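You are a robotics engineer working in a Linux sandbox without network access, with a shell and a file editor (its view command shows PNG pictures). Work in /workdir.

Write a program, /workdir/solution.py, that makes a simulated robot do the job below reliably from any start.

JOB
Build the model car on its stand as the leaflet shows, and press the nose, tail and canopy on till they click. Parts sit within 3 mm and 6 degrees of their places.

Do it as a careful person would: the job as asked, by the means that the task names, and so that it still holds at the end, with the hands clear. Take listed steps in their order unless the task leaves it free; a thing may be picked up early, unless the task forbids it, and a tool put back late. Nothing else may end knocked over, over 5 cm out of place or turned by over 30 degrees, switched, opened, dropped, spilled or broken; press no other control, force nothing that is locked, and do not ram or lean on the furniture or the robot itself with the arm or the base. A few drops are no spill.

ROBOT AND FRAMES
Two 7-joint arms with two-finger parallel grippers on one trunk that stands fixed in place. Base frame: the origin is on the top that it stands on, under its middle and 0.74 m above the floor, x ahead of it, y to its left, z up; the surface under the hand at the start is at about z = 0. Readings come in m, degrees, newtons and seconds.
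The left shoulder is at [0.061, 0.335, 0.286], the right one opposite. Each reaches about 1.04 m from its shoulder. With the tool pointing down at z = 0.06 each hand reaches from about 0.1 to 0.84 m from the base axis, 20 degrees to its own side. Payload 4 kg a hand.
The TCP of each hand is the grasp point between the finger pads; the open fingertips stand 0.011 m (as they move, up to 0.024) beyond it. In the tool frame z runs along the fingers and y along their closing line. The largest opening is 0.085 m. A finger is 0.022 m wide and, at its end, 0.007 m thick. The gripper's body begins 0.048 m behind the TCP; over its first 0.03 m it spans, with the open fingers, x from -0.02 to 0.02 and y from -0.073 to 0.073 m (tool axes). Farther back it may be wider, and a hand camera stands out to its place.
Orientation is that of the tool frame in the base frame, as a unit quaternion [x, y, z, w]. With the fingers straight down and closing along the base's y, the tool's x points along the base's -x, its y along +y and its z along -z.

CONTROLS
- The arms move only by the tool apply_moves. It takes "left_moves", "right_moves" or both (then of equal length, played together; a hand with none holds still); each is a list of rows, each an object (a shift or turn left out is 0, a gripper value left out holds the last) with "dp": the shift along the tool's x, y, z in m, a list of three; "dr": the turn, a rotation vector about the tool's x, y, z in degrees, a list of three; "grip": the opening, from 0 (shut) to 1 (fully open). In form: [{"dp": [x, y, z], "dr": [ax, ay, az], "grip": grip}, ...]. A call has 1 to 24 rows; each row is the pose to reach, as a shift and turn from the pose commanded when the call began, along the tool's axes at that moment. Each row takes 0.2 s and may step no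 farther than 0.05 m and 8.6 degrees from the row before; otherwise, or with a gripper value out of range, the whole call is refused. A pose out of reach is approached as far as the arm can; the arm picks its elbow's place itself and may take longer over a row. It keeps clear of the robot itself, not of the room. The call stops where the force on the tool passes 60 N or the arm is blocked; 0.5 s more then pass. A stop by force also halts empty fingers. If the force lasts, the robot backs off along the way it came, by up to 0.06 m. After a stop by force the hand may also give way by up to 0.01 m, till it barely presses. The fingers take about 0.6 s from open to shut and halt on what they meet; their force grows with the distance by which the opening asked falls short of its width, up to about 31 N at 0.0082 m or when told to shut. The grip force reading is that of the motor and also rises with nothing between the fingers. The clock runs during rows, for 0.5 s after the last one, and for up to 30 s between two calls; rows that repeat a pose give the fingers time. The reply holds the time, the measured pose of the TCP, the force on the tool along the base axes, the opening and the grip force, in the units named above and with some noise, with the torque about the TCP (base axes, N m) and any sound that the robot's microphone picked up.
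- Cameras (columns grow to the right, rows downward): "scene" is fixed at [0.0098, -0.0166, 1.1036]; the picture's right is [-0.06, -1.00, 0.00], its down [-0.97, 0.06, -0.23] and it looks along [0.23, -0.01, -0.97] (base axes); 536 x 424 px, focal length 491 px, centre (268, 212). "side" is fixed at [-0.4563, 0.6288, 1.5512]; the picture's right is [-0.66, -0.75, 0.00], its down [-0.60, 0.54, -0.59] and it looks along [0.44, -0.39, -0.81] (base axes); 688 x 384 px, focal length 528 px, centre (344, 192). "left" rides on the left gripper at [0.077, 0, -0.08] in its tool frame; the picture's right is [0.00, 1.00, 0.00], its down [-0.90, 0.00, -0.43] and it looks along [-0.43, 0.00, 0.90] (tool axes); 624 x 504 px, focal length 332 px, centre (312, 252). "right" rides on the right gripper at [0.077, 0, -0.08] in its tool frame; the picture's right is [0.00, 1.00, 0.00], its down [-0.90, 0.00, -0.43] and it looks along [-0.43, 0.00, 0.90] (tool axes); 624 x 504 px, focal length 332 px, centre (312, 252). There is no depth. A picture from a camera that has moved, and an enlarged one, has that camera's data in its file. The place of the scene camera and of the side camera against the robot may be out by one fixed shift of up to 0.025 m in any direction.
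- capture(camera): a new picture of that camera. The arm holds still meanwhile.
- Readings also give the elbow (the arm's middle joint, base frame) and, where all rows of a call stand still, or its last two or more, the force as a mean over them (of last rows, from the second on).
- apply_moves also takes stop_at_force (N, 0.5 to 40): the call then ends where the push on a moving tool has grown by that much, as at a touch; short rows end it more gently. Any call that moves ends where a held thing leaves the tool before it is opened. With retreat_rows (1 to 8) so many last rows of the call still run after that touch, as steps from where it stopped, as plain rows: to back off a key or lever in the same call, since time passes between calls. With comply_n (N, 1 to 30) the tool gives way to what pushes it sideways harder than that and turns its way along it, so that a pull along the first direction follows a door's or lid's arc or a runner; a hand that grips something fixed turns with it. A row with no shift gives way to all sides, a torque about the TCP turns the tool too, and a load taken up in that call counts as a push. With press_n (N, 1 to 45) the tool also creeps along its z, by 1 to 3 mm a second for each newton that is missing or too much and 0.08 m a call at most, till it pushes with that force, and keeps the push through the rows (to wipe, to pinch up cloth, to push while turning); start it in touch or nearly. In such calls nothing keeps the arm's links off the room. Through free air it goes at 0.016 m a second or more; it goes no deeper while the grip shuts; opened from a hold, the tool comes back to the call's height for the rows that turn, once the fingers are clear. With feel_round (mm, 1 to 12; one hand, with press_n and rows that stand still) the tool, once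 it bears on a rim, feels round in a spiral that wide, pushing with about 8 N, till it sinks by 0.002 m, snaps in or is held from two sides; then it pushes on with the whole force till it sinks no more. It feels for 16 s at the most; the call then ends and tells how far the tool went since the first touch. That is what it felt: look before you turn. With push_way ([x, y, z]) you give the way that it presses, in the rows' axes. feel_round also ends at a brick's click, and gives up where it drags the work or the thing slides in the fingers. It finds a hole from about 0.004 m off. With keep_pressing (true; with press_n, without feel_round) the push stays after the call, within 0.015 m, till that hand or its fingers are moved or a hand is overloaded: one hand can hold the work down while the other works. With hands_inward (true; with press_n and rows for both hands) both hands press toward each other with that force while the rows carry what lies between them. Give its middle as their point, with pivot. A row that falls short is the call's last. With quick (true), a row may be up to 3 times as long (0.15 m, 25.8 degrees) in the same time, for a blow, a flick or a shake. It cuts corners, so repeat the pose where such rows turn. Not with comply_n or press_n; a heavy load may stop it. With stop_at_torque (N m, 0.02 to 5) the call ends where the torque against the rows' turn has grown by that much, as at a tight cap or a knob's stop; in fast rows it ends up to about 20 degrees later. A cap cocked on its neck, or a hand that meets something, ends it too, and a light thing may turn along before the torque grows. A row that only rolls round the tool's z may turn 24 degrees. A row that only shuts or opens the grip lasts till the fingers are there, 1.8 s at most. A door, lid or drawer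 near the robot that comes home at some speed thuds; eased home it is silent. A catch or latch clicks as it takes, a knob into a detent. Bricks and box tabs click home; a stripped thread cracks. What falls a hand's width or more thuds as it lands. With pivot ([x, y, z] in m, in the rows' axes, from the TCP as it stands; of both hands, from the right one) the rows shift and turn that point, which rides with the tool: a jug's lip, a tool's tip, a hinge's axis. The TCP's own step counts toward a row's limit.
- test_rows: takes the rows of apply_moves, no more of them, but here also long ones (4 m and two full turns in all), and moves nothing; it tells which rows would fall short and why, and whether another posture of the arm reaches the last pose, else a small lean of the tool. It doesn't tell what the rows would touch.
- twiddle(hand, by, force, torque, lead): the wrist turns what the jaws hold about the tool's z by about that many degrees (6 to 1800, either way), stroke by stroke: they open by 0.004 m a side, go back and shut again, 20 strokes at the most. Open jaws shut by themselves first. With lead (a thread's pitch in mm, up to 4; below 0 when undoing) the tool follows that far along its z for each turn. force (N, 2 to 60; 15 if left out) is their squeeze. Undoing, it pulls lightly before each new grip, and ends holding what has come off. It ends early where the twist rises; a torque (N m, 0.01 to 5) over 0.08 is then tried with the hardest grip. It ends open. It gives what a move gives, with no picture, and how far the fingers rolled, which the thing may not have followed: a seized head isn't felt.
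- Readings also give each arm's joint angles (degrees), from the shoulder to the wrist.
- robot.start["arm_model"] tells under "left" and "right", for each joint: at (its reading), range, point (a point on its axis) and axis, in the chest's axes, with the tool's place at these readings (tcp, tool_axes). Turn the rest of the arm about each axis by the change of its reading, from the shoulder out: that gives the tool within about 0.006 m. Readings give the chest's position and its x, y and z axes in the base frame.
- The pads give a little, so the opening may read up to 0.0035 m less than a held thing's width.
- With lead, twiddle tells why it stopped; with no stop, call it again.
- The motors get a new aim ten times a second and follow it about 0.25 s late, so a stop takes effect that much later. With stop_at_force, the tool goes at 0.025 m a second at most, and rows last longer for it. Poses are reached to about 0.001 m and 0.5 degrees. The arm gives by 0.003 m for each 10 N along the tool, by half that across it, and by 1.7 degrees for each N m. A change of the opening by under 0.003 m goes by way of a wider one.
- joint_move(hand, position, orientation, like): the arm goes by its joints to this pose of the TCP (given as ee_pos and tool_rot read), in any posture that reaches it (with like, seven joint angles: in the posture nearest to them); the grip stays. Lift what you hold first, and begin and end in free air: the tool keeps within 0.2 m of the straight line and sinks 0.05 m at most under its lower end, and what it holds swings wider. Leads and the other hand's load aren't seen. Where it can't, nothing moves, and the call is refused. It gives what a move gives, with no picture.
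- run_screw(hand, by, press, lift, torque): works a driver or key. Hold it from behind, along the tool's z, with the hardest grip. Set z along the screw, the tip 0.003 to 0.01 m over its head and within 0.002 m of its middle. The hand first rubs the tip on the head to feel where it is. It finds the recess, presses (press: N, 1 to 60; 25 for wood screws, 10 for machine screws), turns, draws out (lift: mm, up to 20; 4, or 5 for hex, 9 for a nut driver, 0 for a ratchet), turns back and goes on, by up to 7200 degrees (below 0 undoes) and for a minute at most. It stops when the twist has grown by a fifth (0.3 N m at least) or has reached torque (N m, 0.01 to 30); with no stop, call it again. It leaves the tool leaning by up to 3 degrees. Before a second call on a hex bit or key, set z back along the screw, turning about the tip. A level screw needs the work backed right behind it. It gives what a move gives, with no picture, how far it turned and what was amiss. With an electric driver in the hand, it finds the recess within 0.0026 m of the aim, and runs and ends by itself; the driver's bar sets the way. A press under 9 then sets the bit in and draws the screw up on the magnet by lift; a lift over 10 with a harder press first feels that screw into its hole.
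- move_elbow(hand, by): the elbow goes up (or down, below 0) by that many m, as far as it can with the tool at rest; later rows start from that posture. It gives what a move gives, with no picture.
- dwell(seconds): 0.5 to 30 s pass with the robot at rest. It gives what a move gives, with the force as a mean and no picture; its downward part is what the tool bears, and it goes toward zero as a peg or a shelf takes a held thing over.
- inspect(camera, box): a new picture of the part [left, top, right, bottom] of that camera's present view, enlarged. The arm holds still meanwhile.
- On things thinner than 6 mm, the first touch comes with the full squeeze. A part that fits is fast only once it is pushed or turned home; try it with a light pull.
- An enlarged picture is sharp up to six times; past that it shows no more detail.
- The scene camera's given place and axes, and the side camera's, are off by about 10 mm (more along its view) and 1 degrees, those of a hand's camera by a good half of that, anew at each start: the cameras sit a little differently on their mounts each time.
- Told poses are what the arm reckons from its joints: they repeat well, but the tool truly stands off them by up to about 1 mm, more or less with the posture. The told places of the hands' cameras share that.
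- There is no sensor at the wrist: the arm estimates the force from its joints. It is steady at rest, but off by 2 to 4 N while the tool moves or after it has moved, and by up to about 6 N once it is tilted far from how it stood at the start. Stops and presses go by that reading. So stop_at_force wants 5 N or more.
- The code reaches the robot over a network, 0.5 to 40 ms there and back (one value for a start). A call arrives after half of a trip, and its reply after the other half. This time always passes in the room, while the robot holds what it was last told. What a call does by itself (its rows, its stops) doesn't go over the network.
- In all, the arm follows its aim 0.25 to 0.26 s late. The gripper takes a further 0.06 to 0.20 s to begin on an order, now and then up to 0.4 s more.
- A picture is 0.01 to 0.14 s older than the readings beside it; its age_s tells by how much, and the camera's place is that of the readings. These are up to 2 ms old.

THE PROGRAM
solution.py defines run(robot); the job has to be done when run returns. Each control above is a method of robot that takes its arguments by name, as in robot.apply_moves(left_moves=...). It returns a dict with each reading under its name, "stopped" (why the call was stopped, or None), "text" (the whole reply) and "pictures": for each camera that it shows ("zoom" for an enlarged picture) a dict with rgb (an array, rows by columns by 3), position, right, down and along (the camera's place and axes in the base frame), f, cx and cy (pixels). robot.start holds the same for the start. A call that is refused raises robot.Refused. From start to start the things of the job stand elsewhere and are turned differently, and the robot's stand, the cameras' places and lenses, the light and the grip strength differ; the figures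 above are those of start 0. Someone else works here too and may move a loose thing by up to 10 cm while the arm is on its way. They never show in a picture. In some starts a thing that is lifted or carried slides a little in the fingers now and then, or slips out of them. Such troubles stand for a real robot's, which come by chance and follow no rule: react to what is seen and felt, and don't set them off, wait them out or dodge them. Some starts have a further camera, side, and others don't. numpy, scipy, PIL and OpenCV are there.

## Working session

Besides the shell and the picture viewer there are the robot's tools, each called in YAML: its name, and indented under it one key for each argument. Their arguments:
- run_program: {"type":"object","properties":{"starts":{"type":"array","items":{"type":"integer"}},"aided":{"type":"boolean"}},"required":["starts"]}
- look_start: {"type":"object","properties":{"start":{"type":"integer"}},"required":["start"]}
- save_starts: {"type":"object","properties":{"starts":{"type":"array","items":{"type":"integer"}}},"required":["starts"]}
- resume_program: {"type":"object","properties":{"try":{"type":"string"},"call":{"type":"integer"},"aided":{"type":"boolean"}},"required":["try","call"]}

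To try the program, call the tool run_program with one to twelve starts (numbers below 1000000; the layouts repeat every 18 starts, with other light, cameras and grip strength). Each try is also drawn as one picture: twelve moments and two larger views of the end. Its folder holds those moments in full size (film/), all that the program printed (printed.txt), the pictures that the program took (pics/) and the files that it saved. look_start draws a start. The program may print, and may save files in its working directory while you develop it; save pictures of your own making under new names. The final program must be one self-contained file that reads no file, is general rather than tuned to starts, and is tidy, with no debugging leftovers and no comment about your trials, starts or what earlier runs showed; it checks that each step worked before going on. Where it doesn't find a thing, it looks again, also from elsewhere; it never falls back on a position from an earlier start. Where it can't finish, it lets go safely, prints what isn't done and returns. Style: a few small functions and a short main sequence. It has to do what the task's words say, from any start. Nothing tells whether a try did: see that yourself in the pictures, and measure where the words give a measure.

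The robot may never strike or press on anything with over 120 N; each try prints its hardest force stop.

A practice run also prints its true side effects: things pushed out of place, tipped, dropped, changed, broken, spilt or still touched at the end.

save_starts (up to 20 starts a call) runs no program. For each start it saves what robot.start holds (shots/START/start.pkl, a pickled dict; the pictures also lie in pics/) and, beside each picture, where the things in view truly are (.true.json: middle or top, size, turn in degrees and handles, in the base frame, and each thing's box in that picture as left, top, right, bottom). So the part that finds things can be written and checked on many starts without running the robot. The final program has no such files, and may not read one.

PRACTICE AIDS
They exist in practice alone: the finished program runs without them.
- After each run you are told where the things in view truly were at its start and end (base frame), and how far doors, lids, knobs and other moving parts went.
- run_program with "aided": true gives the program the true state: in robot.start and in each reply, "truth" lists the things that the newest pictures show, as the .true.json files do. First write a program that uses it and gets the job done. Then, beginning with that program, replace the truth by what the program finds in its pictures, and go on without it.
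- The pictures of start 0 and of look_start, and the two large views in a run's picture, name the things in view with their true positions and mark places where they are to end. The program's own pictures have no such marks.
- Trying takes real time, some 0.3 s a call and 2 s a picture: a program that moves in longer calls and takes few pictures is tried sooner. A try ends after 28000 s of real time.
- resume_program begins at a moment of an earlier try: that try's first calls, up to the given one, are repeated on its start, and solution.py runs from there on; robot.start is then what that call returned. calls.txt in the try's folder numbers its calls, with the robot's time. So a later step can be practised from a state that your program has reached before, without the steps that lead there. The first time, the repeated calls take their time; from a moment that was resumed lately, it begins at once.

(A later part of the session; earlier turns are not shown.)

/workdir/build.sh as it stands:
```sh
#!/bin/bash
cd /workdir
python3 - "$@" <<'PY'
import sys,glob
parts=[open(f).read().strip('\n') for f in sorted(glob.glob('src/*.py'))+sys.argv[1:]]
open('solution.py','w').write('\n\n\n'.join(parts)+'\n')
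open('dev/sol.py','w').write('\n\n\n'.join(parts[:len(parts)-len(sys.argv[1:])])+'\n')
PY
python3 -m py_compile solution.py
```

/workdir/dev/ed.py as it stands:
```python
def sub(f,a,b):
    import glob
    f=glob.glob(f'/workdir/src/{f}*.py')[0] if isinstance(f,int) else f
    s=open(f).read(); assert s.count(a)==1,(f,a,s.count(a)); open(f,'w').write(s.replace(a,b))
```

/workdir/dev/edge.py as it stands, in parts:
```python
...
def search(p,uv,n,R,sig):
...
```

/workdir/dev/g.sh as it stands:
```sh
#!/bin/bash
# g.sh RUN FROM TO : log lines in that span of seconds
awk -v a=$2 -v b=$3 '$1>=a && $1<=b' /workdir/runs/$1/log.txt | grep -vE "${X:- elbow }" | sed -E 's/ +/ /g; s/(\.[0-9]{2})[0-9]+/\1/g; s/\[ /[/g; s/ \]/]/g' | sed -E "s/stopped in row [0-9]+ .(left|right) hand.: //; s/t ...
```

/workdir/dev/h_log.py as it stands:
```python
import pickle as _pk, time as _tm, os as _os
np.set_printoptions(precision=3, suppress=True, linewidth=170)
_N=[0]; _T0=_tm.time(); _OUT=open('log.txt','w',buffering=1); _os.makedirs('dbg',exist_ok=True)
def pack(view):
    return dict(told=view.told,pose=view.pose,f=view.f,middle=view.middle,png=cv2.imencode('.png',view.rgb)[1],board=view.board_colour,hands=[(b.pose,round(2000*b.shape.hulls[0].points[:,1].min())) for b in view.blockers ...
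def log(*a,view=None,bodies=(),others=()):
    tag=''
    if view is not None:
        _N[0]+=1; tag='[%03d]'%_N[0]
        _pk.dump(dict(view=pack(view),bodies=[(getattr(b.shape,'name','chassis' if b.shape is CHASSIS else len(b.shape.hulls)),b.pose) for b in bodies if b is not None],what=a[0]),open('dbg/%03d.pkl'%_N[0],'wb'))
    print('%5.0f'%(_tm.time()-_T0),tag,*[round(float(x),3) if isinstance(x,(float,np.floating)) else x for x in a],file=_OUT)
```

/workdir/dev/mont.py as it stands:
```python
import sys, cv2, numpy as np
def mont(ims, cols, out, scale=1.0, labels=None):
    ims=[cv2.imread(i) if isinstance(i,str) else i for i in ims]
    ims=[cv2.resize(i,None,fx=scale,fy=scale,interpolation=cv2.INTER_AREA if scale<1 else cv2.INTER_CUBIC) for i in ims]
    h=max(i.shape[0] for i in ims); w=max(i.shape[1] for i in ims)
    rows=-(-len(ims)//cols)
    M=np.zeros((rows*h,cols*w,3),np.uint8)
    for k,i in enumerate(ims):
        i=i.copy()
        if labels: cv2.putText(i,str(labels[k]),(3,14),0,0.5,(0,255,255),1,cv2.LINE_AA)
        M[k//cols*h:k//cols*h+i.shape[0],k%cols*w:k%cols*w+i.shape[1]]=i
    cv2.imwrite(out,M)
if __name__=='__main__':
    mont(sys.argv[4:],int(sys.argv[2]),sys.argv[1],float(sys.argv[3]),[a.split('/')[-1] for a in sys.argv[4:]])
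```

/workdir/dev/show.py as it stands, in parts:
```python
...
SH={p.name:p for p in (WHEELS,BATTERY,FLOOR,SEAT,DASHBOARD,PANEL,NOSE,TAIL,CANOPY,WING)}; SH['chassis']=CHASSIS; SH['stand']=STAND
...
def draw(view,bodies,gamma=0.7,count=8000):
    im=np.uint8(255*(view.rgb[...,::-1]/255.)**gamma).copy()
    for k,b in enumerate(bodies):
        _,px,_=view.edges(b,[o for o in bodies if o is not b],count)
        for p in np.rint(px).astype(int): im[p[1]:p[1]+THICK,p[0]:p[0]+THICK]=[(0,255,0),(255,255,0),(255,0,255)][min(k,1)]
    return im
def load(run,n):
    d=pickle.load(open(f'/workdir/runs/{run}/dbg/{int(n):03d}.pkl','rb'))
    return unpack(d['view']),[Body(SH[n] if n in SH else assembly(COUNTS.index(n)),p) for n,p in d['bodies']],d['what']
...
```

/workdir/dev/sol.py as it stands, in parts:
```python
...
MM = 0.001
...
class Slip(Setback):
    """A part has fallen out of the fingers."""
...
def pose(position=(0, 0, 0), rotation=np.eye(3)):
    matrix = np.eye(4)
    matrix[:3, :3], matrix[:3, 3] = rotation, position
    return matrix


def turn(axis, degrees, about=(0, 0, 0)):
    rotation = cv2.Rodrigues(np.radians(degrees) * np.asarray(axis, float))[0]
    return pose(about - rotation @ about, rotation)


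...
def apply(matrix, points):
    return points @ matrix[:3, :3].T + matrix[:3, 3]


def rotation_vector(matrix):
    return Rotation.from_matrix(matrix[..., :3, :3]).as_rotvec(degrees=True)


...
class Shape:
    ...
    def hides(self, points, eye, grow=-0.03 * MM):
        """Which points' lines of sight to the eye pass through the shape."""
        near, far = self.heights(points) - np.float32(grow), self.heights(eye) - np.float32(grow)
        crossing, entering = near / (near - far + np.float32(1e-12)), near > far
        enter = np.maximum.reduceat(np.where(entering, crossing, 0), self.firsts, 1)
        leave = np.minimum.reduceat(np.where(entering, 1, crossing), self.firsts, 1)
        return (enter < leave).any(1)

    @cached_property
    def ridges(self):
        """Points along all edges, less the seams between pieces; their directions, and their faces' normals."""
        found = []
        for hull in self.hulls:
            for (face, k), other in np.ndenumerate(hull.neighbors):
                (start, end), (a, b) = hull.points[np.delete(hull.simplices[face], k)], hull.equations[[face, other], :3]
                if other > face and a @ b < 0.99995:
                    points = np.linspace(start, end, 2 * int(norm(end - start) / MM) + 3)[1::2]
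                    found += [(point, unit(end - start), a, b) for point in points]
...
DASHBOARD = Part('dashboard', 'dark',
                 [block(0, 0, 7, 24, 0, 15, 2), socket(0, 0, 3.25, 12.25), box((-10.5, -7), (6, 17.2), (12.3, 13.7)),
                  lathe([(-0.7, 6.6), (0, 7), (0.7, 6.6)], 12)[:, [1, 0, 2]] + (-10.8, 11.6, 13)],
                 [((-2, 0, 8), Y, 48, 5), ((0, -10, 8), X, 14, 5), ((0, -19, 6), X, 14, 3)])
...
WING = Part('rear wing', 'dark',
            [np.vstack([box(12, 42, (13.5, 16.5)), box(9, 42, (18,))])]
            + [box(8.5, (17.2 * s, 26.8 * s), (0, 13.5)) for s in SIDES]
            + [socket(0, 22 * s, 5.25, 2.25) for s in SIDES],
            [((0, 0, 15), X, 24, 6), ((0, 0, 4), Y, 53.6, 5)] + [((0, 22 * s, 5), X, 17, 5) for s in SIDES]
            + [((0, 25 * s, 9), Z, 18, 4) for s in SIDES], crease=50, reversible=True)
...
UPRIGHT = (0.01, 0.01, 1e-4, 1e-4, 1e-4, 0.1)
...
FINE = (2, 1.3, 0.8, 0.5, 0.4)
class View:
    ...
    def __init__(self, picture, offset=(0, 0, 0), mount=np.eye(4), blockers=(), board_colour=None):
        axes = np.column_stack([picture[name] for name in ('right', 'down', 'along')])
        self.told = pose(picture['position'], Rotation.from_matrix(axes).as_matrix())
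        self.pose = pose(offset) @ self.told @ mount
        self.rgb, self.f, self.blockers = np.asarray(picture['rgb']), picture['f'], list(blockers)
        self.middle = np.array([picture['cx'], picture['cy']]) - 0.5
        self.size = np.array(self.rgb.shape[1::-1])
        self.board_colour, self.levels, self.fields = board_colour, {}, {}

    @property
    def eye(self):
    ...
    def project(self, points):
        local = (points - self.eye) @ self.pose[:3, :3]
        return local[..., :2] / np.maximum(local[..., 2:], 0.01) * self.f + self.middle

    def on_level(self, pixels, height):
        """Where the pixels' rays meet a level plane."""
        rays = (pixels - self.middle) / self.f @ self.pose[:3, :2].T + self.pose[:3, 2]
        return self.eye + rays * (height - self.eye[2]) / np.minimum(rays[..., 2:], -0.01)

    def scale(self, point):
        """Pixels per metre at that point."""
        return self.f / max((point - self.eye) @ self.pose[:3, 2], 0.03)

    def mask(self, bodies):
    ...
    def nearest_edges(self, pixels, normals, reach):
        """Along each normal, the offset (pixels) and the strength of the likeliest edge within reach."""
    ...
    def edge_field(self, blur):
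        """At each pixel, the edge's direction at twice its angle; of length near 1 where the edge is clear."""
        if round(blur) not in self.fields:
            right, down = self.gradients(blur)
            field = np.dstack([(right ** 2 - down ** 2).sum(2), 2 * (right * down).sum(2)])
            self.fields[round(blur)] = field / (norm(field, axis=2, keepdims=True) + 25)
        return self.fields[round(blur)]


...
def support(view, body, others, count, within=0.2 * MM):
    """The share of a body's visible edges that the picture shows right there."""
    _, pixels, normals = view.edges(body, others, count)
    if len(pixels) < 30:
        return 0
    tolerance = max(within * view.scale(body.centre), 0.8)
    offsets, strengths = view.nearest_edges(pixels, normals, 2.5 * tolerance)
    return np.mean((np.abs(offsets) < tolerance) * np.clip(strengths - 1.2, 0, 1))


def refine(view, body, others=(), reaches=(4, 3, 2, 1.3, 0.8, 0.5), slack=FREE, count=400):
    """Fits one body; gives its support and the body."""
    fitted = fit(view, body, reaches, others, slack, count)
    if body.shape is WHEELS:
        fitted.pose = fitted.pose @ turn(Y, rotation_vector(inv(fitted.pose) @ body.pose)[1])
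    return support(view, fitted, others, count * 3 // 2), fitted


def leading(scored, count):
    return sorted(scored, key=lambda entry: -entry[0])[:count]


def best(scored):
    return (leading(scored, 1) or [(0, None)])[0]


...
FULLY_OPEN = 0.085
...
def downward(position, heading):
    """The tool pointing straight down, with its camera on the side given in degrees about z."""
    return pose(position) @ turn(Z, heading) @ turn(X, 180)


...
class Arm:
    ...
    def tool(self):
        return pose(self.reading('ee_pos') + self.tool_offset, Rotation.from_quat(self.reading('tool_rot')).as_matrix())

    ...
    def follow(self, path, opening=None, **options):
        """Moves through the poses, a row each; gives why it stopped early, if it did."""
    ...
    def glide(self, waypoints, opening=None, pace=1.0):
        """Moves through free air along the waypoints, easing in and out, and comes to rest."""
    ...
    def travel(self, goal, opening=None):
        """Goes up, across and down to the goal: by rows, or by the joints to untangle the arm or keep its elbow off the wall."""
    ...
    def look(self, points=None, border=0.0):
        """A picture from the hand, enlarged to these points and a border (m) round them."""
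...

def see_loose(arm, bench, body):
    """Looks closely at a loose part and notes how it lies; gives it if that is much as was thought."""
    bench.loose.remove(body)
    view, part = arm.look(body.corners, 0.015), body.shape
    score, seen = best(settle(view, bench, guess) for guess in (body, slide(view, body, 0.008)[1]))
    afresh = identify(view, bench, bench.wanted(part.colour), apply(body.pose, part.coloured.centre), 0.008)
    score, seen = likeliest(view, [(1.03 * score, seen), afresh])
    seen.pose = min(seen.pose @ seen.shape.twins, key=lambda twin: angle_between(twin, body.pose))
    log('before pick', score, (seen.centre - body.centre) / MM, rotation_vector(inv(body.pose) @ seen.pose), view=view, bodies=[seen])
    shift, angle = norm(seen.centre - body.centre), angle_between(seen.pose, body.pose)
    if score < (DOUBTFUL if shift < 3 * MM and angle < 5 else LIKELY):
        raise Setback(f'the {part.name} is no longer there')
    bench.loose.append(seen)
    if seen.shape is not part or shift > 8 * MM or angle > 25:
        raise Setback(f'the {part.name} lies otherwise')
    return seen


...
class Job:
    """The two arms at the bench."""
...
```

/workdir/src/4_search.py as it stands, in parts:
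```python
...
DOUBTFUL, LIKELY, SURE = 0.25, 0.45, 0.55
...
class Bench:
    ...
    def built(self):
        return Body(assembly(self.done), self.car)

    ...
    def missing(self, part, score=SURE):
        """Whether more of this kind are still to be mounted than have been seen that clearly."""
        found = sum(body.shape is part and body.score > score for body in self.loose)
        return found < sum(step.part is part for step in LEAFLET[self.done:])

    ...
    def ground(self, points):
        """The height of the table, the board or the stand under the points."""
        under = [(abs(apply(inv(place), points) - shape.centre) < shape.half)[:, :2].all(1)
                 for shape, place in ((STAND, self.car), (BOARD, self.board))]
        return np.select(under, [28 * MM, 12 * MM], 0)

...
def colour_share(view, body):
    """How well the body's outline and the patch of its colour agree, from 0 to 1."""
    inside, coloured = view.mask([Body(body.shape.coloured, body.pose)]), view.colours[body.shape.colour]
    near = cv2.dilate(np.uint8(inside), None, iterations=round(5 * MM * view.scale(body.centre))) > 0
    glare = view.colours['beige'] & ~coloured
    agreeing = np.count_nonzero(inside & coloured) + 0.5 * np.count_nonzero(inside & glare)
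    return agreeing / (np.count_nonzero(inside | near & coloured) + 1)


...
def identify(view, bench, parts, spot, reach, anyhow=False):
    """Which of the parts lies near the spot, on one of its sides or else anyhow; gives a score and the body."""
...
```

View /workdir/v/a.png

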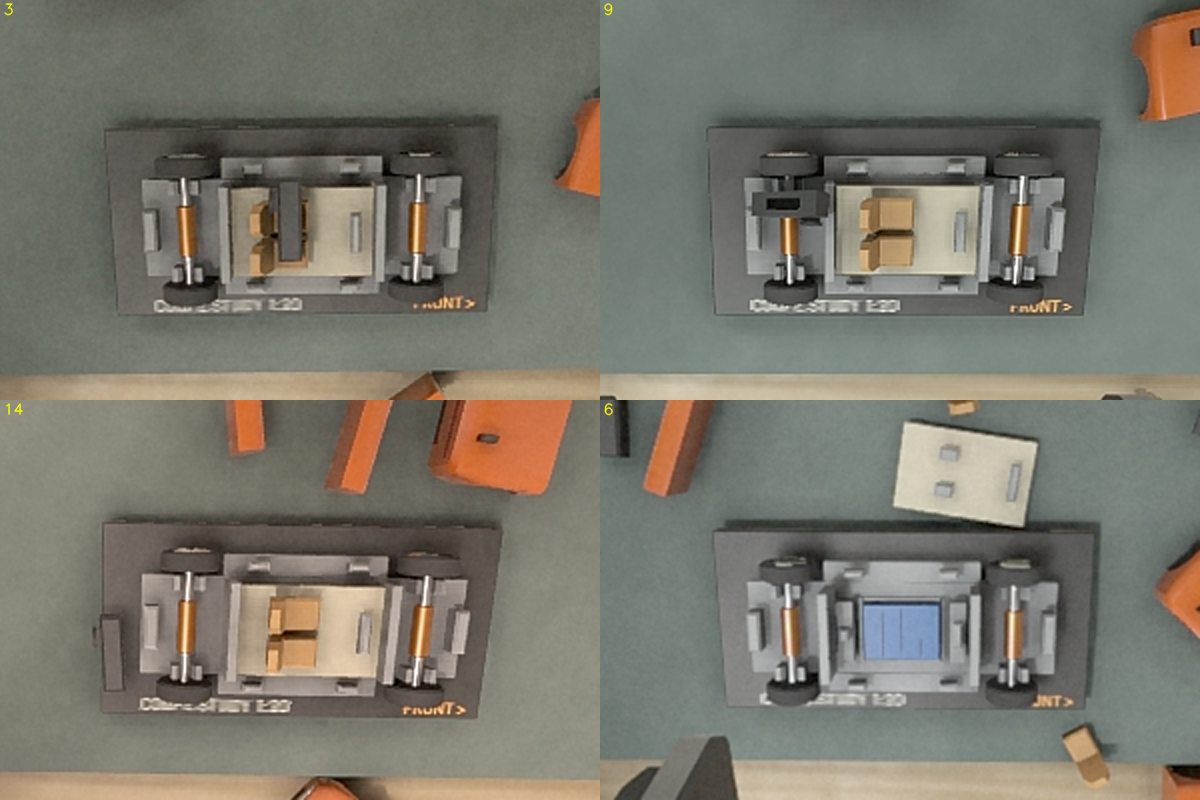

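```bash
cd /workdir && PYTHONPATH=dev python3 - <<'E'
from ed import sub
sub(3,'''        self.board_colour, self.levels, self.fields = board_colour, {}, {}
''','''        self.board_colour, self.levels, self.fields = board_colour, {}, {}
        self.backdrop = self.ignored = np.zeros(self.rgb.shape[:2], bool)
''')
sub(3,'''    @cached_property
    def colours(self):''','''    def look_past(self, body):
        """Takes the body as a backdrop whose edges are ignored, so that a part of its own colour stands out on it."""
        canvas = np.ones(self.rgb.shape[:2], np.uint8)
        canvas[tuple(np.int32(self.edges(body, (), 30000)[1] + 0.5).T[::-1])] = 0
        self.backdrop, self.fields = self.mask([body]), {}
        self.ignored = cv2.distanceTransform(canvas, cv2.DIST_L2, 3) < 1 + 0.7 * MM * self.scale(body.centre)

    @cached_property
    def colours(self):''')
sub(3,'''            self.fields[round(blur)] = field / (norm(field, axis=2, keepdims=True) + 25)''','''            self.fields[round(blur)] = field * ~self.ignored[..., None] / (norm(field, axis=2, keepdims=True) + 25)''')
sub(3,'''    if len(pixels) < 30:
        return 0
''','''    heeded = ~view.ignored[tuple(np.int32(pixels + 0.5).T[::-1])]
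    if heeded.sum() < max(30, 0.3 * len(pixels)):
        return 0
''')
sub(3,'''    offsets, strengths = view.nearest_edges(pixels, normals, 2.5 * tolerance)''','''    offsets, strengths = view.nearest_edges(pixels[heeded], normals[heeded], 2.5 * tolerance)''')
sub(4,'''(inside | near & coloured) + 1)''','''(inside | near & coloured & ~view.backdrop) + 1)''')
open('src/4_search.py','a').write('''

def strange_spots(view, scale):
    """The spots of the backdrop round which most edges show that are not its own."""
    edges = cv2.GaussianBlur(norm(view.edge_field(1), axis=2) ** 2 * view.backdrop, (0, 0), 0.01 * scale)
    peaks = np.argwhere(edges == cv2.dilate(edges, None, iterations=round(0.012 * scale)))
    return [view.on_level(peak[::-1], 0.025) for _, peak in leading(zip(edges[tuple(peaks.T)], peaks), 6)]
''')
sub(6,'''def see_loose(arm''','''def see_past_car(view, bench):
    view.look_past(refine(view, bench.built, reaches=FINE, slack=UPRIGHT, count=3000)[1])


def search_car(arm, bench, part):
    """Looks for a lost part that has the colour of the stand and the chassis, and may lie on them."""
    arm.travel(downward((*bench.car[:2, 3], 0.25), 0), FULLY_OPEN)
    view = arm.look(bench.built.corners, 0.025)
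    see_past_car(view, bench)
    spots = strange_spots(view, view.scale(bench.built.centre))
    score, body = best(identify(view, bench, [part], spot, 0.015, anyhow=True) for spot in spots)
    log('on car', part.name, score, body.centre, body.pose[2, :3], view=view, bodies=[body, bench.built])
    bench.loose += [body] * bool(score > LIKELY)


def see_loose(arm''')
sub(6,'''    view, part = arm.look(body.corners, 0.015), body.shape
    score, seen = best(settle''','''    view, part = arm.look(body.corners, 0.015), body.shape
    if part.colour == 'dark' and bench.ground(body.corners).max() > 0.02:
        see_past_car(view, bench)
    score, seen = best(settle''')
sub(6,'''rotation_vector(inv(body.pose) @ seen.pose), view=view, bodies=[seen])
    shift''','''rotation_vector(inv(body.pose) @ seen.pose), view=view, bodies=[seen, bench.built])
    shift''')
E
cat > dev/h_dark.py <<'E'
_START = int(_os.getcwd().rsplit('start', 1)[1]); _RNG = np.random.default_rng(_START + 1000 * int(_os.getcwd().rsplit('/', 1)[1][:3])); _LEFT = [0]
_carry = Job.carry_out
def carry(self, step):
    _LEFT[0] = {WING:4,DASHBOARD:5}.get(step.part, 0)
    _carry(self, step)
Job.carry_out = carry
_insert = Job.insert
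def insert(self, arm, step, place, height):
    if _LEFT[0]:
        _LEFT[0]-=1
        to=apply(self.bench.car,_RNG.uniform(-1,1,3)*(0.12,0.06,0))
        arm.glide([pose((to-arm.tool[:3,3])*(1,1,0)) @ arm.aim@turn(Z,_RNG.uniform(-25,25))])
        arm.held = None
        arm.follow([arm.aim] * 2, arm.held_width + 0.005)
        log('DROP', step.part.name, to[:2])
        raise Slip(f'the {step.part.name} slipped out of the fingers')
    return _insert(self, arm, step, place, height)
Job.insert = insert
_find=Job.find
def find(self,part):
    B=self.bench
    if part.colour=='dark' and B.missing(part,LIKELY) and self.lost_at is not None:
        arm=self.working
        arm.travel(downward((*B.car[:2, 3], 0.25), 0), FULLY_OPEN)
        tr=[t for t in arm.robot.capture(camera=arm.name)['truth'] if t['name']==part.name]
        view = arm.look(B.built.corners, 0.025)
        if tr:
            c=np.array(tr[0]['centre'])
            see_past_car(view,B)
            score,body=identify(view,B,[part],view.on_level(view.project(c),0.025),0.005,anyhow=True)
            log('SAMPLE',part.name,*c,score,(body.centre-c)/MM,body.pose[2,:3],view=view,bodies=[body,B.built])
            if norm(body.centre-c)<0.012: B.loose.append(replace(body,score=0.9))
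            else: raise SystemExit
    return _find(self,part)
Job.find=find
_print=print
def print(*a,**k):
    if not str(a[0]).startswith('Setback'): _print(*a,**k)
_run=run
def run(robot):
    try: _run(robot)
    except SystemExit: print('ended')
ATTEMPTS=24
E
python3 -c "
import pickle,glob
print(pickle.load(open(glob.glob('/workdir/runs/037_start3/dbg/truth*')[0],'rb'))[0])"
```

```text
{'name': 'wheel set', 'centre': [0.305, 0.077, 0.046], 'size': [0.035, 0.091, 0.035], 'yaw': 90.0, 'tilt': 27, 'foot_top_z': [0.023, 0.07]}
```

```bash
cd /workdir && ./build.sh dev/h_log.py dev/h_dark.py
```

```text
(no output)
```

run_program:
  starts: [21,24,27,32,7,15]
  aided: true

```text
start 21: the program ran to its end; ended at 613 s after 306 calls; force stops 0; side effects: none; picture: runs/038_start21/film.png
truly, at the start (base frame, m): wheel set middle [0.152, 0.374, 0.018], turned 165.0 degrees; model seat middle [0.139, 0.275, 0.015], turned 1.0 degrees; side panel middle [0.154, -0.052, 0.018], turned -53.0 degrees; wheel set middle [0.344, 0.341, 0.03], turned -167.0 degrees; model seat middle [0.147, 0.034, 0.015], turned -76.0 degrees; side panel middle [0.465, 0.121, 0.03], turned -94.0 degrees; battery block middle [0.359, 0.175, 0.017], turned -180.0 degrees; cabin floor middle [0.259, 0.353, 0.02], turned 103.0 degrees; dashboard middle [0.134, 0.198, 0.01], turned -164.0 degrees; rear wing middle [0.453, -0.327, 0.021], turned -80.0 degrees; car nose middle [0.368, -0.42, 0.026], turned 138.0 degrees; car tail middle [0.346, -0.212, 0.033], turned 167.0 degrees; canopy middle [0.21, -0.279, 0.027], turned -24.0 degrees; car leaflet middle [0.619, -0.019, 0.133], turned -91.0 degrees; chassis stand middle [0.305, 0.005, 0.04], turned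 -90.0 degrees; coupe board middle [0.345, 0.005, 0.008], turned -90.0 degrees
truly, at the end (base frame, m): wheel set middle [0.305, 0.076, 0.047], turned 90.0 degrees; model seat middle [0.294, 0.018, 0.073], turned -89.0 degrees; side panel middle [0.154, -0.052, 0.018], turned -53.0 degrees; wheel set middle [0.305, -0.068, 0.046], turned -90.0 degrees; model seat middle [0.316, 0.018, 0.073], turned -90.0 degrees; side panel middle [0.465, 0.121, 0.03], turned -94.0 degrees; battery block middle [0.305, 0.004, 0.045], turned -90.0 degrees; cabin floor middle [0.305, 0.005, 0.058], turned -90.0 degrees; dashboard middle [0.126, 0.146, 0.009], turned -74.0 degrees; rear wing middle [0.453, -0.327, 0.021], turned -80.0 degrees; car nose middle [0.368, -0.42, 0.026], turned 138.0 degrees; car tail middle [0.346, -0.212, 0.033], turned 167.0 degrees; canopy middle [0.21, -0.279, 0.027], turned -24.0 degrees; chassis stand middle [0.305, 0.004, 0.04], turned -90.0 degrees; coupe board middle [0.345, 0.005, 0.008], turned -90.0 degrees; car leaflet middle [0.619, -0.019, 0.133], turned -91.0 degrees
ended

start 24: the program ran to its end; ended at 1491 s after 726 calls; force stops 0; side effects: none; picture: runs/038_start24/film.png
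truly, at the start (base frame, m): wheel set middle [0.393, 0.418, 0.024], turned 61.0 degrees; model seat middle [0.393, -0.028, 0.027], turned 81.0 degrees; side panel middle [0.439, 0.138, 0.03], turned 158.0 degrees; wheel set middle [0.179, 0.218, 0.024], turned 55.0 degrees; model seat middle [0.208, -0.123, 0.027], turned 30.0 degrees; side panel middle [0.493, -0.051, 0.03], turned -80.0 degrees; battery block middle [0.313, 0.426, 0.011], turned 90.0 degrees; cabin floor middle [0.146, 0.06, 0.014], turned -140.0 degrees; dashboard middle [0.437, 0.192, 0.022], turned -94.0 degrees; rear wing middle [0.467, -0.201, 0.021], turned -106.0 degrees; car nose middle [0.144, -0.217, 0.018], turned -87.0 degrees; car tail middle [0.319, -0.213, 0.033], turned -42.0 degrees; canopy middle [0.396, -0.43, 0.021], turned -8.0 degrees; chassis stand middle [0.305, 0.005, 0.04], turned -90.0 degrees; coupe board middle [0.345, 0.005, 0.008], turned -90.0 degrees; car leaflet middle [0.62, 0.005, 0.133], turned -90.0 degrees
truly, at the end (base frame, m): wheel set middle [0.304, -0.066, 0.046], turned -90.0 degrees; model seat middle [0.317, 0.019, 0.073], turned -89.0 degrees; side panel middle [0.343, 0.006, 0.058], turned 90.0 degrees; wheel set middle [0.305, 0.078, 0.046], turned 90.0 degrees; model seat middle [0.294, 0.019, 0.073], turned -88.0 degrees; side panel middle [0.267, 0.006, 0.058], turned -90.0 degrees; battery block middle [0.305, 0.006, 0.045], turned 90.0 degrees; cabin floor middle [0.305, 0.006, 0.058], turned -90.0 degrees; dashboard middle [0.306, -0.024, 0.068], turned -89.0 degrees; rear wing middle [0.347, -0.18, 0.021], turned 111.0 degrees; car nose middle [0.305, -0.073, 0.058], turned -90.0 degrees; car tail middle [0.305, 0.085, 0.061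], turned -91.0 degrees; canopy middle [0.305, 0.006, 0.083], turned -90.0 degrees; chassis stand middle [0.305, 0.006, 0.04], turned -90.0 degrees; coupe board middle [0.345, 0.005, 0.008], turned -90.0 degrees; car leaflet middle [0.62, 0.005, 0.133], turned -90.0 degrees
ended

start 27: the program ran to its end; ended at 786 s after 359 calls; force stops 0; side effects: none; picture: runs/038_start27/film.png
truly, at the start (base frame, m): wheel set middle [0.48, 0.376, 0.024], turned -13.0 degrees; model seat middle [0.398, -0.087, 0.027], turned 34.0 degrees; side panel middle [0.264, 0.304, 0.03], turned 85.0 degrees; wheel set middle [0.144, 0.228, 0.018], turned -121.0 degrees; model seat middle [0.159, 0.149, 0.015], turned 58.0 degrees; side panel middle [0.466, -0.022, 0.03], turned 88.0 degrees; battery block middle [0.329, 0.377, 0.011], turned 93.0 degrees; cabin floor middle [0.181, 0.348, 0.017], turned -24.0 degrees; dashboard middle [0.181, 0.071, 0.018], turned 110.0 degrees; rear wing middle [0.146, -0.248, 0.009], turned 152.0 degrees; car nose middle [0.422, -0.343, 0.03], turned 73.0 degrees; car tail middle [0.409, -0.235, 0.033], turned -168.0 degrees; canopy middle [0.339, -0.47, 0.023], turned 156.0 degrees; green t-shirt middle [0.627, 0.329, 0.046], its own corners (two of the hem, then the upper outer ends) [[0.725, 0.286, 0.002], [0.693, 0.305, 0.002], [0.724, 0.369, 0.031], [0.723, 0.355, 0.004]], the middle of its top edge [0.568, 0.35, 0.079], 13% lying open; car leaflet middle [0.622, -0.056, 0.133], turned -92.0 degrees; chassis stand middle [0.305, -0.045, 0.04], turned -90.0 degrees
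truly, at the end (base frame, m): wheel set middle [0.304, -0.117, 0.046], turned -90.0 degrees; model seat middle [0.317, -0.032, 0.073], turned -89.0 degrees; side panel middle [0.265, 0.304, 0.03], turned 85.0 degrees; wheel set middle [0.304, 0.027, 0.046], turned -90.0 degrees; model seat middle [0.294, -0.032, 0.073], turned -90.0 degrees; side panel middle [0.466, -0.022, 0.03], turned 88.0 degrees; battery block middle [0.305, -0.045, 0.045], turned -91.0 degrees; cabin floor middle [0.305, -0.045, 0.058], turned -90.0 degrees; dashboard middle [0.299, -0.129, 0.054], turned 94.0 degrees; rear wing middle [0.146, -0.248, 0.009], turned 152.0 degrees; car nose middle [0.422, -0.343, 0.03], turned 73.0 degrees; car tail middle [0.409, -0.236, 0.033], turned -167.0 degrees; canopy middle [0.339, -0.47, 0.023], turned 156.0 degrees; chassis stand middle [0.305, -0.045, 0.04], turned -90.0 degrees; coupe board middle [0.345, -0.045, 0.008], turned -90.0 degrees; car leaflet middle [0.622, -0.056, 0.133], turned -92.0 degrees
ended

start 32: the program ran to its end; ended at 1155 s after 519 calls; force stops 0; side effects: none; picture: runs/038_start32/film.png
truly, at the start (base frame, m): wheel set middle [0.39, 0.374, 0.024], turned -6.0 degrees; model seat middle [0.466, 0.208, 0.027], turned 15.0 degrees; side panel middle [0.458, 0.051, 0.03], turned 8.0 degrees; wheel set middle [0.151, 0.325, 0.018], turned 154.0 degrees; model seat middle [0.285, 0.295, 0.027], turned 61.0 degrees; side panel middle [0.436, -0.027, 0.03], turned -12.0 degrees; battery block middle [0.456, 0.403, 0.017], turned -9.0 degrees; cabin floor middle [0.289, 0.415, 0.017], turned 55.0 degrees; dashboard middle [0.237, 0.187, 0.022], turned -177.0 degrees; rear wing middle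 [0.401, -0.347, 0.021], turned -166.0 degrees; car nose middle [0.145, -0.021, 0.018], turned 49.0 degrees; car tail middle [0.437, -0.107, 0.033], turned -98.0 degrees; canopy middle [0.293, -0.297, 0.027], turned -19.0 degrees; green t-shirt middle [0.627, 0.379, 0.046], its own corners (two of the hem, then the upper outer ends) [[0.725, 0.336, 0.002], [0.693, 0.355, 0.002], [0.724, 0.419, 0.031], [0.723, 0.405, 0.004]], the middle of its top edge [0.568, 0.4, 0.079], 13% lying open; chassis stand middle [0.305, 0.005, 0.04], turned -90.0 degrees; coupe board middle [0.345, 0.005, 0.008], turned -90.0 degrees
truly, at the end (base frame, m): wheel set middle [0.305, -0.067, 0.046], turned 90.0 degrees; model seat middle [0.316, 0.019, 0.073], turned -90.0 degrees; side panel middle [0.456, 0.061, 0.03], turned -11.0 degrees; wheel set middle [0.305, 0.078, 0.046], turned 90.0 degrees; model seat middle [0.294, 0.019, 0.073], turned -90.0 degrees; side panel middle [0.434, -0.028, 0.03], turned -12.0 degrees; battery block middle [0.305, 0.006, 0.045], turned 90.0 degrees; cabin floor middle [0.305, 0.006, 0.058], turned -90.0 degrees; dashboard middle [0.425, 0.006, 0.022], turned 30.0 degrees; rear wing middle [0.401, -0.347, 0.021], turned -166.0 degrees; car nose middle [0.145, -0.021, 0.018], turned 49.0 degrees; car tail middle [0.437, -0.107, 0.033], turned -98.0 degrees; canopy middle [0.293, -0.297, 0.027], turned -19.0 degrees; green t-shirt middle [0.627, 0.379, 0.046], its own corners (two of the hem, then the upper outer ends) [[0.725, 0.336, 0.002], [0.693, 0.355, 0.002], [0.724, 0.419, 0.031], [0.723, 0.405, 0.004]], the middle of its top edge [0.568, 0.4, 0.079], 13% lying open; orange t-shirt middle [0.615, -0.352, 0.044], its own corners (two of the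 hem, then the upper outer ends) [[0.521, -0.36, 0.003], [0.625, -0.333, 0.002], [0.534, -0.481, 0.012], [0.546, -0.293, 0.001]], the middle of its top edge [0.725, -0.384, 0.004], 12% lying open
Stopped: the dashboard lies otherwise. Not mounted: dashboard, side panel, side panel, nose, tail, canopy, rear wing.

start 7: the program ran to its end; ended at 784 s after 388 calls; force stops 0; side effects: none; picture: runs/038_start7/film.png
truly, at the start (base frame, m): wheel set middle [0.48, 0.398, 0.024], turned -12.0 degrees; model seat middle [0.359, 0.219, 0.027], turned 111.0 degrees; side panel middle [0.474, 0.075, 0.03], turned -115.0 degrees; wheel set middle [0.331, 0.305, 0.03], turned -96.0 degrees; model seat middle [0.409, 0.339, 0.027], turned 153.0 degrees; side panel middle [0.434, 0.249, 0.03], turned -109.0 degrees; battery block middle [0.177, 0.061, 0.012], turned -49.0 degrees; cabin floor middle [0.293, 0.438, 0.015], turned 136.0 degrees; dashboard middle [0.134, 0.231, 0.01], turned 172.0 degrees; rear wing middle [0.359, -0.322, 0.021], turned 58.0 degrees; car nose middle [0.375, -0.231, 0.03], turned -104.0 degrees; car tail middle [0.181, -0.09, 0.029], turned -169.0 degrees; canopy middle [0.177, -0.295, 0.024], turned 24.0 degrees; car leaflet middle [0.634, 0.018, 0.133], turned -90.0 degrees; chassis stand middle [0.305, 0.005, 0.04], turned -90.0 degrees; coupe board middle [0.345, 0.005, 0.008], turned -90.0 degrees
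truly, at the end (base frame, m): wheel set middle [0.307, -0.067, 0.046], turned -90.0 degrees; model seat middle [0.293, 0.018, 0.073], turned -90.0 degrees; side panel middle [0.474, 0.075, 0.03], turned -115.0 degrees; wheel set middle [0.306, 0.076, 0.046], turned -90.0 degrees; model seat middle [0.317, 0.018, 0.073], turned -90.0 degrees; side panel middle [0.434, 0.249, 0.03], turned -109.0 degrees; battery block middle [0.305, 0.005, 0.045], turned 90.0 degrees; cabin floor middle [0.305, 0.004, 0.058], turned -90.0 degrees; dashboard middle [0.303, -0.081, 0.06], turned -90.0 degrees; rear wing middle [0.359, -0.322, 0.021], turned 58.0 degrees; car nose middle [0.375, -0.231, 0.03], turned -104.0 degrees; car tail middle [0.181, -0.09, 0.029], turned -169.0 degrees; canopy middle [0.177, -0.295, 0.024], turned 24.0 degrees; chassis stand middle [0.305, 0.005, 0.04], turned -90.0 degrees; coupe board middle [0.345, 0.005, 0.008], turned -90.0 degrees; car leaflet middle [0.634, 0.018, 0.133], turned -90.0 degrees
ended

start 15: the program ran to its end; ended at 981 s after 451 calls; force stops 0; side effects: none; picture: runs/038_start15/film.png
truly, at the start (base frame, m): wheel set middle [0.398, 0.422, 0.024], turned -168.0 degrees; model seat middle [0.208, -0.143, 0.027], turned -140.0 degrees; side panel middle [0.449, 0.191, 0.03], turned 110.0 degrees; wheel set middle [0.135, 0.253, 0.018], turned 94.0 degrees; model seat middle [0.388, 0.167, 0.027], turned -90.0 degrees; side panel middle [0.476, -0.029, 0.03], turned -117.0 degrees; battery block middle [0.198, 0.188, 0.017], turned 88.0 degrees; cabin floor middle [0.32, 0.325, 0.02], turned -90.0 degrees; dashboard middle [0.252, 0.375, 0.022], turned 15.0 degrees; rear wing middle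 [0.491, -0.389, 0.016], turned 180.0 degrees; car nose middle [0.162, -0.034, 0.024], turned -129.0 degrees; car tail middle [0.457, -0.263, 0.033], turned 48.0 degrees; canopy middle [0.263, -0.253, 0.027], turned 88.0 degrees; car leaflet middle [0.627, 0.019, 0.133], turned -90.0 degrees; chassis stand middle [0.305, 0.005, 0.04], turned -90.0 degrees; coupe board middle [0.345, 0.005, 0.008], turned -90.0 degrees
truly, at the end (base frame, m): wheel set middle [0.304, -0.066, 0.046], turned 90.0 degrees; model seat middle [0.316, 0.019, 0.073], turned -90.0 degrees; side panel middle [0.449, 0.191, 0.03], turned 110.0 degrees; wheel set middle [0.305, 0.078, 0.046], turned 90.0 degrees; model seat middle [0.293, 0.019, 0.073], turned -91.0 degrees; side panel middle [0.476, -0.029, 0.03], turned -117.0 degrees; battery block middle [0.305, 0.006, 0.045], turned 90.0 degrees; cabin floor middle [0.305, 0.006, 0.058], turned -90.0 degrees; dashboard middle [0.293, 0.064, 0.063], turned -109.0 degrees; rear wing middle [0.491, -0.389, 0.016], turned 180.0 degrees; car nose middle [0.162, -0.034, 0.024], turned -129.0 degrees; car tail middle [0.457, -0.263, 0.033], turned 48.0 degrees; canopy middle [0.263, -0.253, 0.027], turned 88.0 degrees; chassis stand middle [0.305, 0.006, 0.04], turned -90.0 degrees; coupe board middle [0.345, 0.005, 0.008], turned -90.0 degrees; car leaflet middle [0.627, 0.019, 0.133], turned -90.0 degrees
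ended
```

```bash
cd /workdir && cp dev/final_036.py solution.py; for s in 21 24 27 32 7 15; do echo == $s; W=110 dev/g.sh 038_start$s 0 99999 | grep -E "SAMPLE|SETBACK" | grep -v slipped | sed 's/SETBACK the//; s/dashboard/D/; s/SAMPLE //'; done
cat > dev/t_samples.py <<'E'
from show import *
import re
def samples(runs=('038',)):
    out=[]
    for run in runs:
      for f in sorted(glob.glob(f'/workdir/runs/{run}_*/log.txt')):
        last=None
        for l in open(f):
            m=re.search(r'\[(\d+)\] SAMPLE (dashboard|rear wing) (\S+) (\S+) (\S+)',l)
            if m:
                c=np.array([float(m[k]) for k in (3,4,5)])
                if last is None or norm(c-last)>0.002: out.append((f.split('/')[-2],int(m[1]),SH[m[2]],c))
                last=c
    return out
if __name__=='__main__':
    ims,labels=[],[]
    for r,n,p,c in samples(sys.argv[1:]):
        v,b,_=load(r,n)
        if c[2]>0.03: ims.append(draw(v,b[:1])[90:430]); labels.append(f'{r[9:]}:{n}')
    mont(ims,3,'/workdir/v/a.png',0.75,labels)
E
cd dev && python3 t_samples.py 038
```

```text
== 21
 497 [091] D 0.21 0.03 0.02 0.62 [-1.28 -0.11 -2.26] [0.86 0.02 0.49]
 510  D cannot be gripped where it lies
 520 [092] D 0.16 0.01 0.00 0.63 [-0.07 -1.13 0.25] [-1. -0. -0.]
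 564 [098] D 0.42 0.00 0.02 0.62 [2.05 2.57 0.05] [0. -0. 1.]
 570  D lies otherwise
 591  D does not sit in its place
 603 [104] D 0.31 -0.00 0.06 0.72 [1.06 -4.52 3.22] [0.07 -0.17 0.98]
 630 [107] D 0.12 0.14 0.00 0.36 [12.07 2.27 13.48] [0.37 0.49 0.78]
== 24
 271  wheel set was not caught
 509 [086] D 0.29 0.08 0.06 0.77 [-3.21 -1.03 -1.71] [0.39 0.02 -0.92]
 518  D lies otherwise
 531  D lies otherwise
 538  D lies otherwise
 550  D lies otherwise
 556  D lies otherwise
 566  D lies otherwise
 572  D lies otherwise
 580  D lies otherwise
 587  D lies otherwise
 599  D lies otherwise
 606  D lies otherwise
 637  D lies otherwise
 699 [111] D 0.19 -0.00 0.02 0.62 [0.84 0.23 0.05] [0. -0. 1.]
 726 [114] D 0.18 0.08 0.01 0.42 [0.59 -0.32 -0.74] [-0.91 0.33 -0.23]
 789  D does not sit in its place
 797 [125] D 0.38 -0.00 0.03 0.64 [-0.90 -0.57 -1.26] [0.02 -0.21 0.97]
 819 [128] D 0.36 -0.14 0.02 0.65 [0.40 -0.32 0.35] [0.99 0.13 0.03]
 1096  rear wing does not sit in its place
 1102 [195] rear wing 0.31 0.17 0.02 0.75 [1.02 0.16 0.05] [-0. -0. -1.]
 1166 [204] rear wing 0.21 -0.06 0.02 0.75 [0.75 -0.10 0.05] [-0. 0. -1.]
 1221  rear wing does not sit in its place
 1229 [215] rear wing 0.32 0.07 0.08 0.85 [0.05 0.29 -0.05] [-0. -0. 1.]
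 1252 [218] rear wing 0.34 -0.18 0.02 0.00 [2.83 12.29 0.05] [0. 0. -1.]
== 27
 490 [082] D 0.12 -0.07 0.01 0.46 [-0.94 0.66 0.05] [0. 0. 1.]
 513 [085] D 0.36 -0.19 0.02 0.63 [-0.85 0.08 0.25] [-1. -0. 0.]
 576  D does not sit in its place
 583 [096] D 0.29 -0.12 0.05 0.46 [1.01 -1.91 3.86] [0.99 0.13 0.03]
 590  D is no longer there
 603 [098] D 0.29 -0.12 0.05 0.39 [4.96 3.36 8.24] [0.65 0.59 -0.46]
 613  D lies otherwise
 808 SETBACK no D is to be seen
 812  D does not sit in its place
 818 [134] D 0.29 -0.12 0.05 0.49 [-4.52 -5.87 -9.91] [0.97 0.20 0.11]
== 32
 310  battery block was not caught
 414  seat was not caught
 509 [092] D 0.19 -0.01 0.02 0.67 [0.75 -0.34 0.05] [-0. 0. 1.]
 538 [095] D 0.33 0.06 0.06 0.50 [-0.26 -0.00 -10.80] [0.58 -0.06 -0.80]
 546  D is no longer there
 555 [097] D 0.33 0.06 0.06 0.51 [-0.09 0.00 -10.14] [0.57 -0.07 -0.81]
 563  D is no longer there
 572 [099] D 0.33 0.06 0.06 0.44 [2.53 1.97 0.36] [0.81 -0. 0.57]
 578  D is no longer there
 587 [101] D 0.33 0.06 0.06 0.46 [2.49 2.05 0.39] [0.81 -0. 0.57]
 595  D is no longer there
 607 [103] D 0.33 0.06 0.06 0.51 [-0.05 -0.28 -9.68] [0.58 -0.08 -0.80]
 614  D is no longer there
 625 [105] D 0.33 0.06 0.06 0.47 [-0.46 0.31 -10.72] [0.57 -0.06 -0.81]
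 635  D lies otherwise
 759 SETBACK no D is to be seen
 763  D does not sit in its place
 772 [137] D 0.33 0.06 0.06 0.49 [-0.23 0.08 -10.01] [0.57 -0.07 -0.81]
 779  D is no longer there
 786 [139] D 0.33 0.06 0.06 0.47 [-0.30 0.36 -10.87] [0.57 -0.06 -0.81]
 794  D is no longer there
 802 [141] D 0.33 0.06 0.06 0.47 [2.08 2.42 -0.03] [0.81 0. 0.57]
 809  D lies otherwise
 816  D is no longer there
 824 [144] D 0.33 0.06 0.06 0.63 [-0.84 -0.71 -0.06] [-0.65 0.10 0.74]
 846 [147] D 0.38 0.03 0.01 0.73 [0.06 -0.19 0.00] [-0.30 -0. -0.95]
 898 [152] D 0.35 0.16 0.02 0.90 [-0.08 -0.24 0.05] [-0. -0. 1.]
 917 [155] D 0.38 0.10 0.02 0.58 [-0.47 0.22 0.12] [0.90 -0.35 0.23]
 961  D is no longer there
 967 [163] D 0.42 0.00 0.02 0.69 [3.66 2.71 0.05] [-0. 0. 1.]
 972  D lies otherwise
 979 SETBACK something is in the way of the D
 986 [166] D 0.42 0.00 0.02 0.79 [3.20 2.23 0.05] [-0. 0. 1.]
 991  D lies otherwise
 999 SETBACK something is in the way of the D
 1005 [169] D 0.42 0.00 0.02 0.76 [3.17 2.34 0.05] [0. 0. 1.]
 1010  D lies otherwise
== 7
 503 [090] D 0.38 0.13 0.02 0.62 [-1.42 -0.49 1.81] [0.87 -0.02 0.48]
 525  D does not sit in its place
 533 [095] D 0.21 0.01 0.01 0.61 [-0.53 0.12 0.00] [-0.30 -0. -0.95]
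 602 [104] D 0.45 -0.10 0.02 0.0 [0.43 -0.69 -1.99] [-0.30 0. -0.95]
 610  D lies otherwise
 670 [114] D 0.39 -0.03 0.02 0.65 [-0.64 0.09 0.25] [-1. -0. 0.]
 683  D cannot be gripped where it lies
 694 [115] D 0.42 -0.03 0.02 0.51 [-1.16 0.41 0.25] [-1. -0. 0.]
 756 [124] D 0.30 -0.08 0.06 0.49 [8.49 2.50 10.73] [0.21 -0.93 0.28]
== 15
 361  cabin floor is not to be seen in the fingers
 506 [088] D 0.42 -0.01 0.02 0.88 [2.14 0.38 0.60] [0.81 -0. 0.57]
 514  D lies otherwise
 572 [098] D 0.28 0.17 0.02 0.80 [1.72 3.39 -0.39] [0.81 -0. 0.57]
 578  D lies otherwise
 602  D does not sit in its place
 610 [104] D 0.30 -0.17 0.02 0.72 [0.37 -0.50 -0.02] [-0.7 0.01 -0.71]
 675 [113] D 0.13 0.04 0.01 0.74 [-8.25 5.44 -2.99] [-0.30 0. -0.95]
 681  D is no longer there
 688 [115] D 0.13 0.04 0.01 0.64 [-7.81 5.48 -2.99] [-0.30 -0. -0.95]
 696  D lies otherwise
 724 [119] D 0.29 0.06 0.06 0.53 [4.89 -2.26 7.72] [0.93 0.29 -0.21]
 732  D lies otherwise
 858 SETBACK no D is to be seen
 862  D does not sit in its place
 869 [149] D 0.29 0.06 0.06 0.44 [3.51 3.54 4.47] [0.93 -0.29 0.21]
 875  D is no longer there
 882 [151] D 0.29 0.06 0.06 0.48 [-2.00 1.79 -7.05] [0.66 -0.35 -0.66]
 885  D cannot be gripped where it lies
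 892 [152] D 0.29 0.06 0.06 0.48 [-1.98 2.84 -6.84] [0.83 -0.34 -0.43]
 895  D cannot be gripped where it lies
 901 [153] D 0.29 0.06 0.06 0.51 [8.97 -4.74 12.76] [0.21 0.95 -0.20]
```

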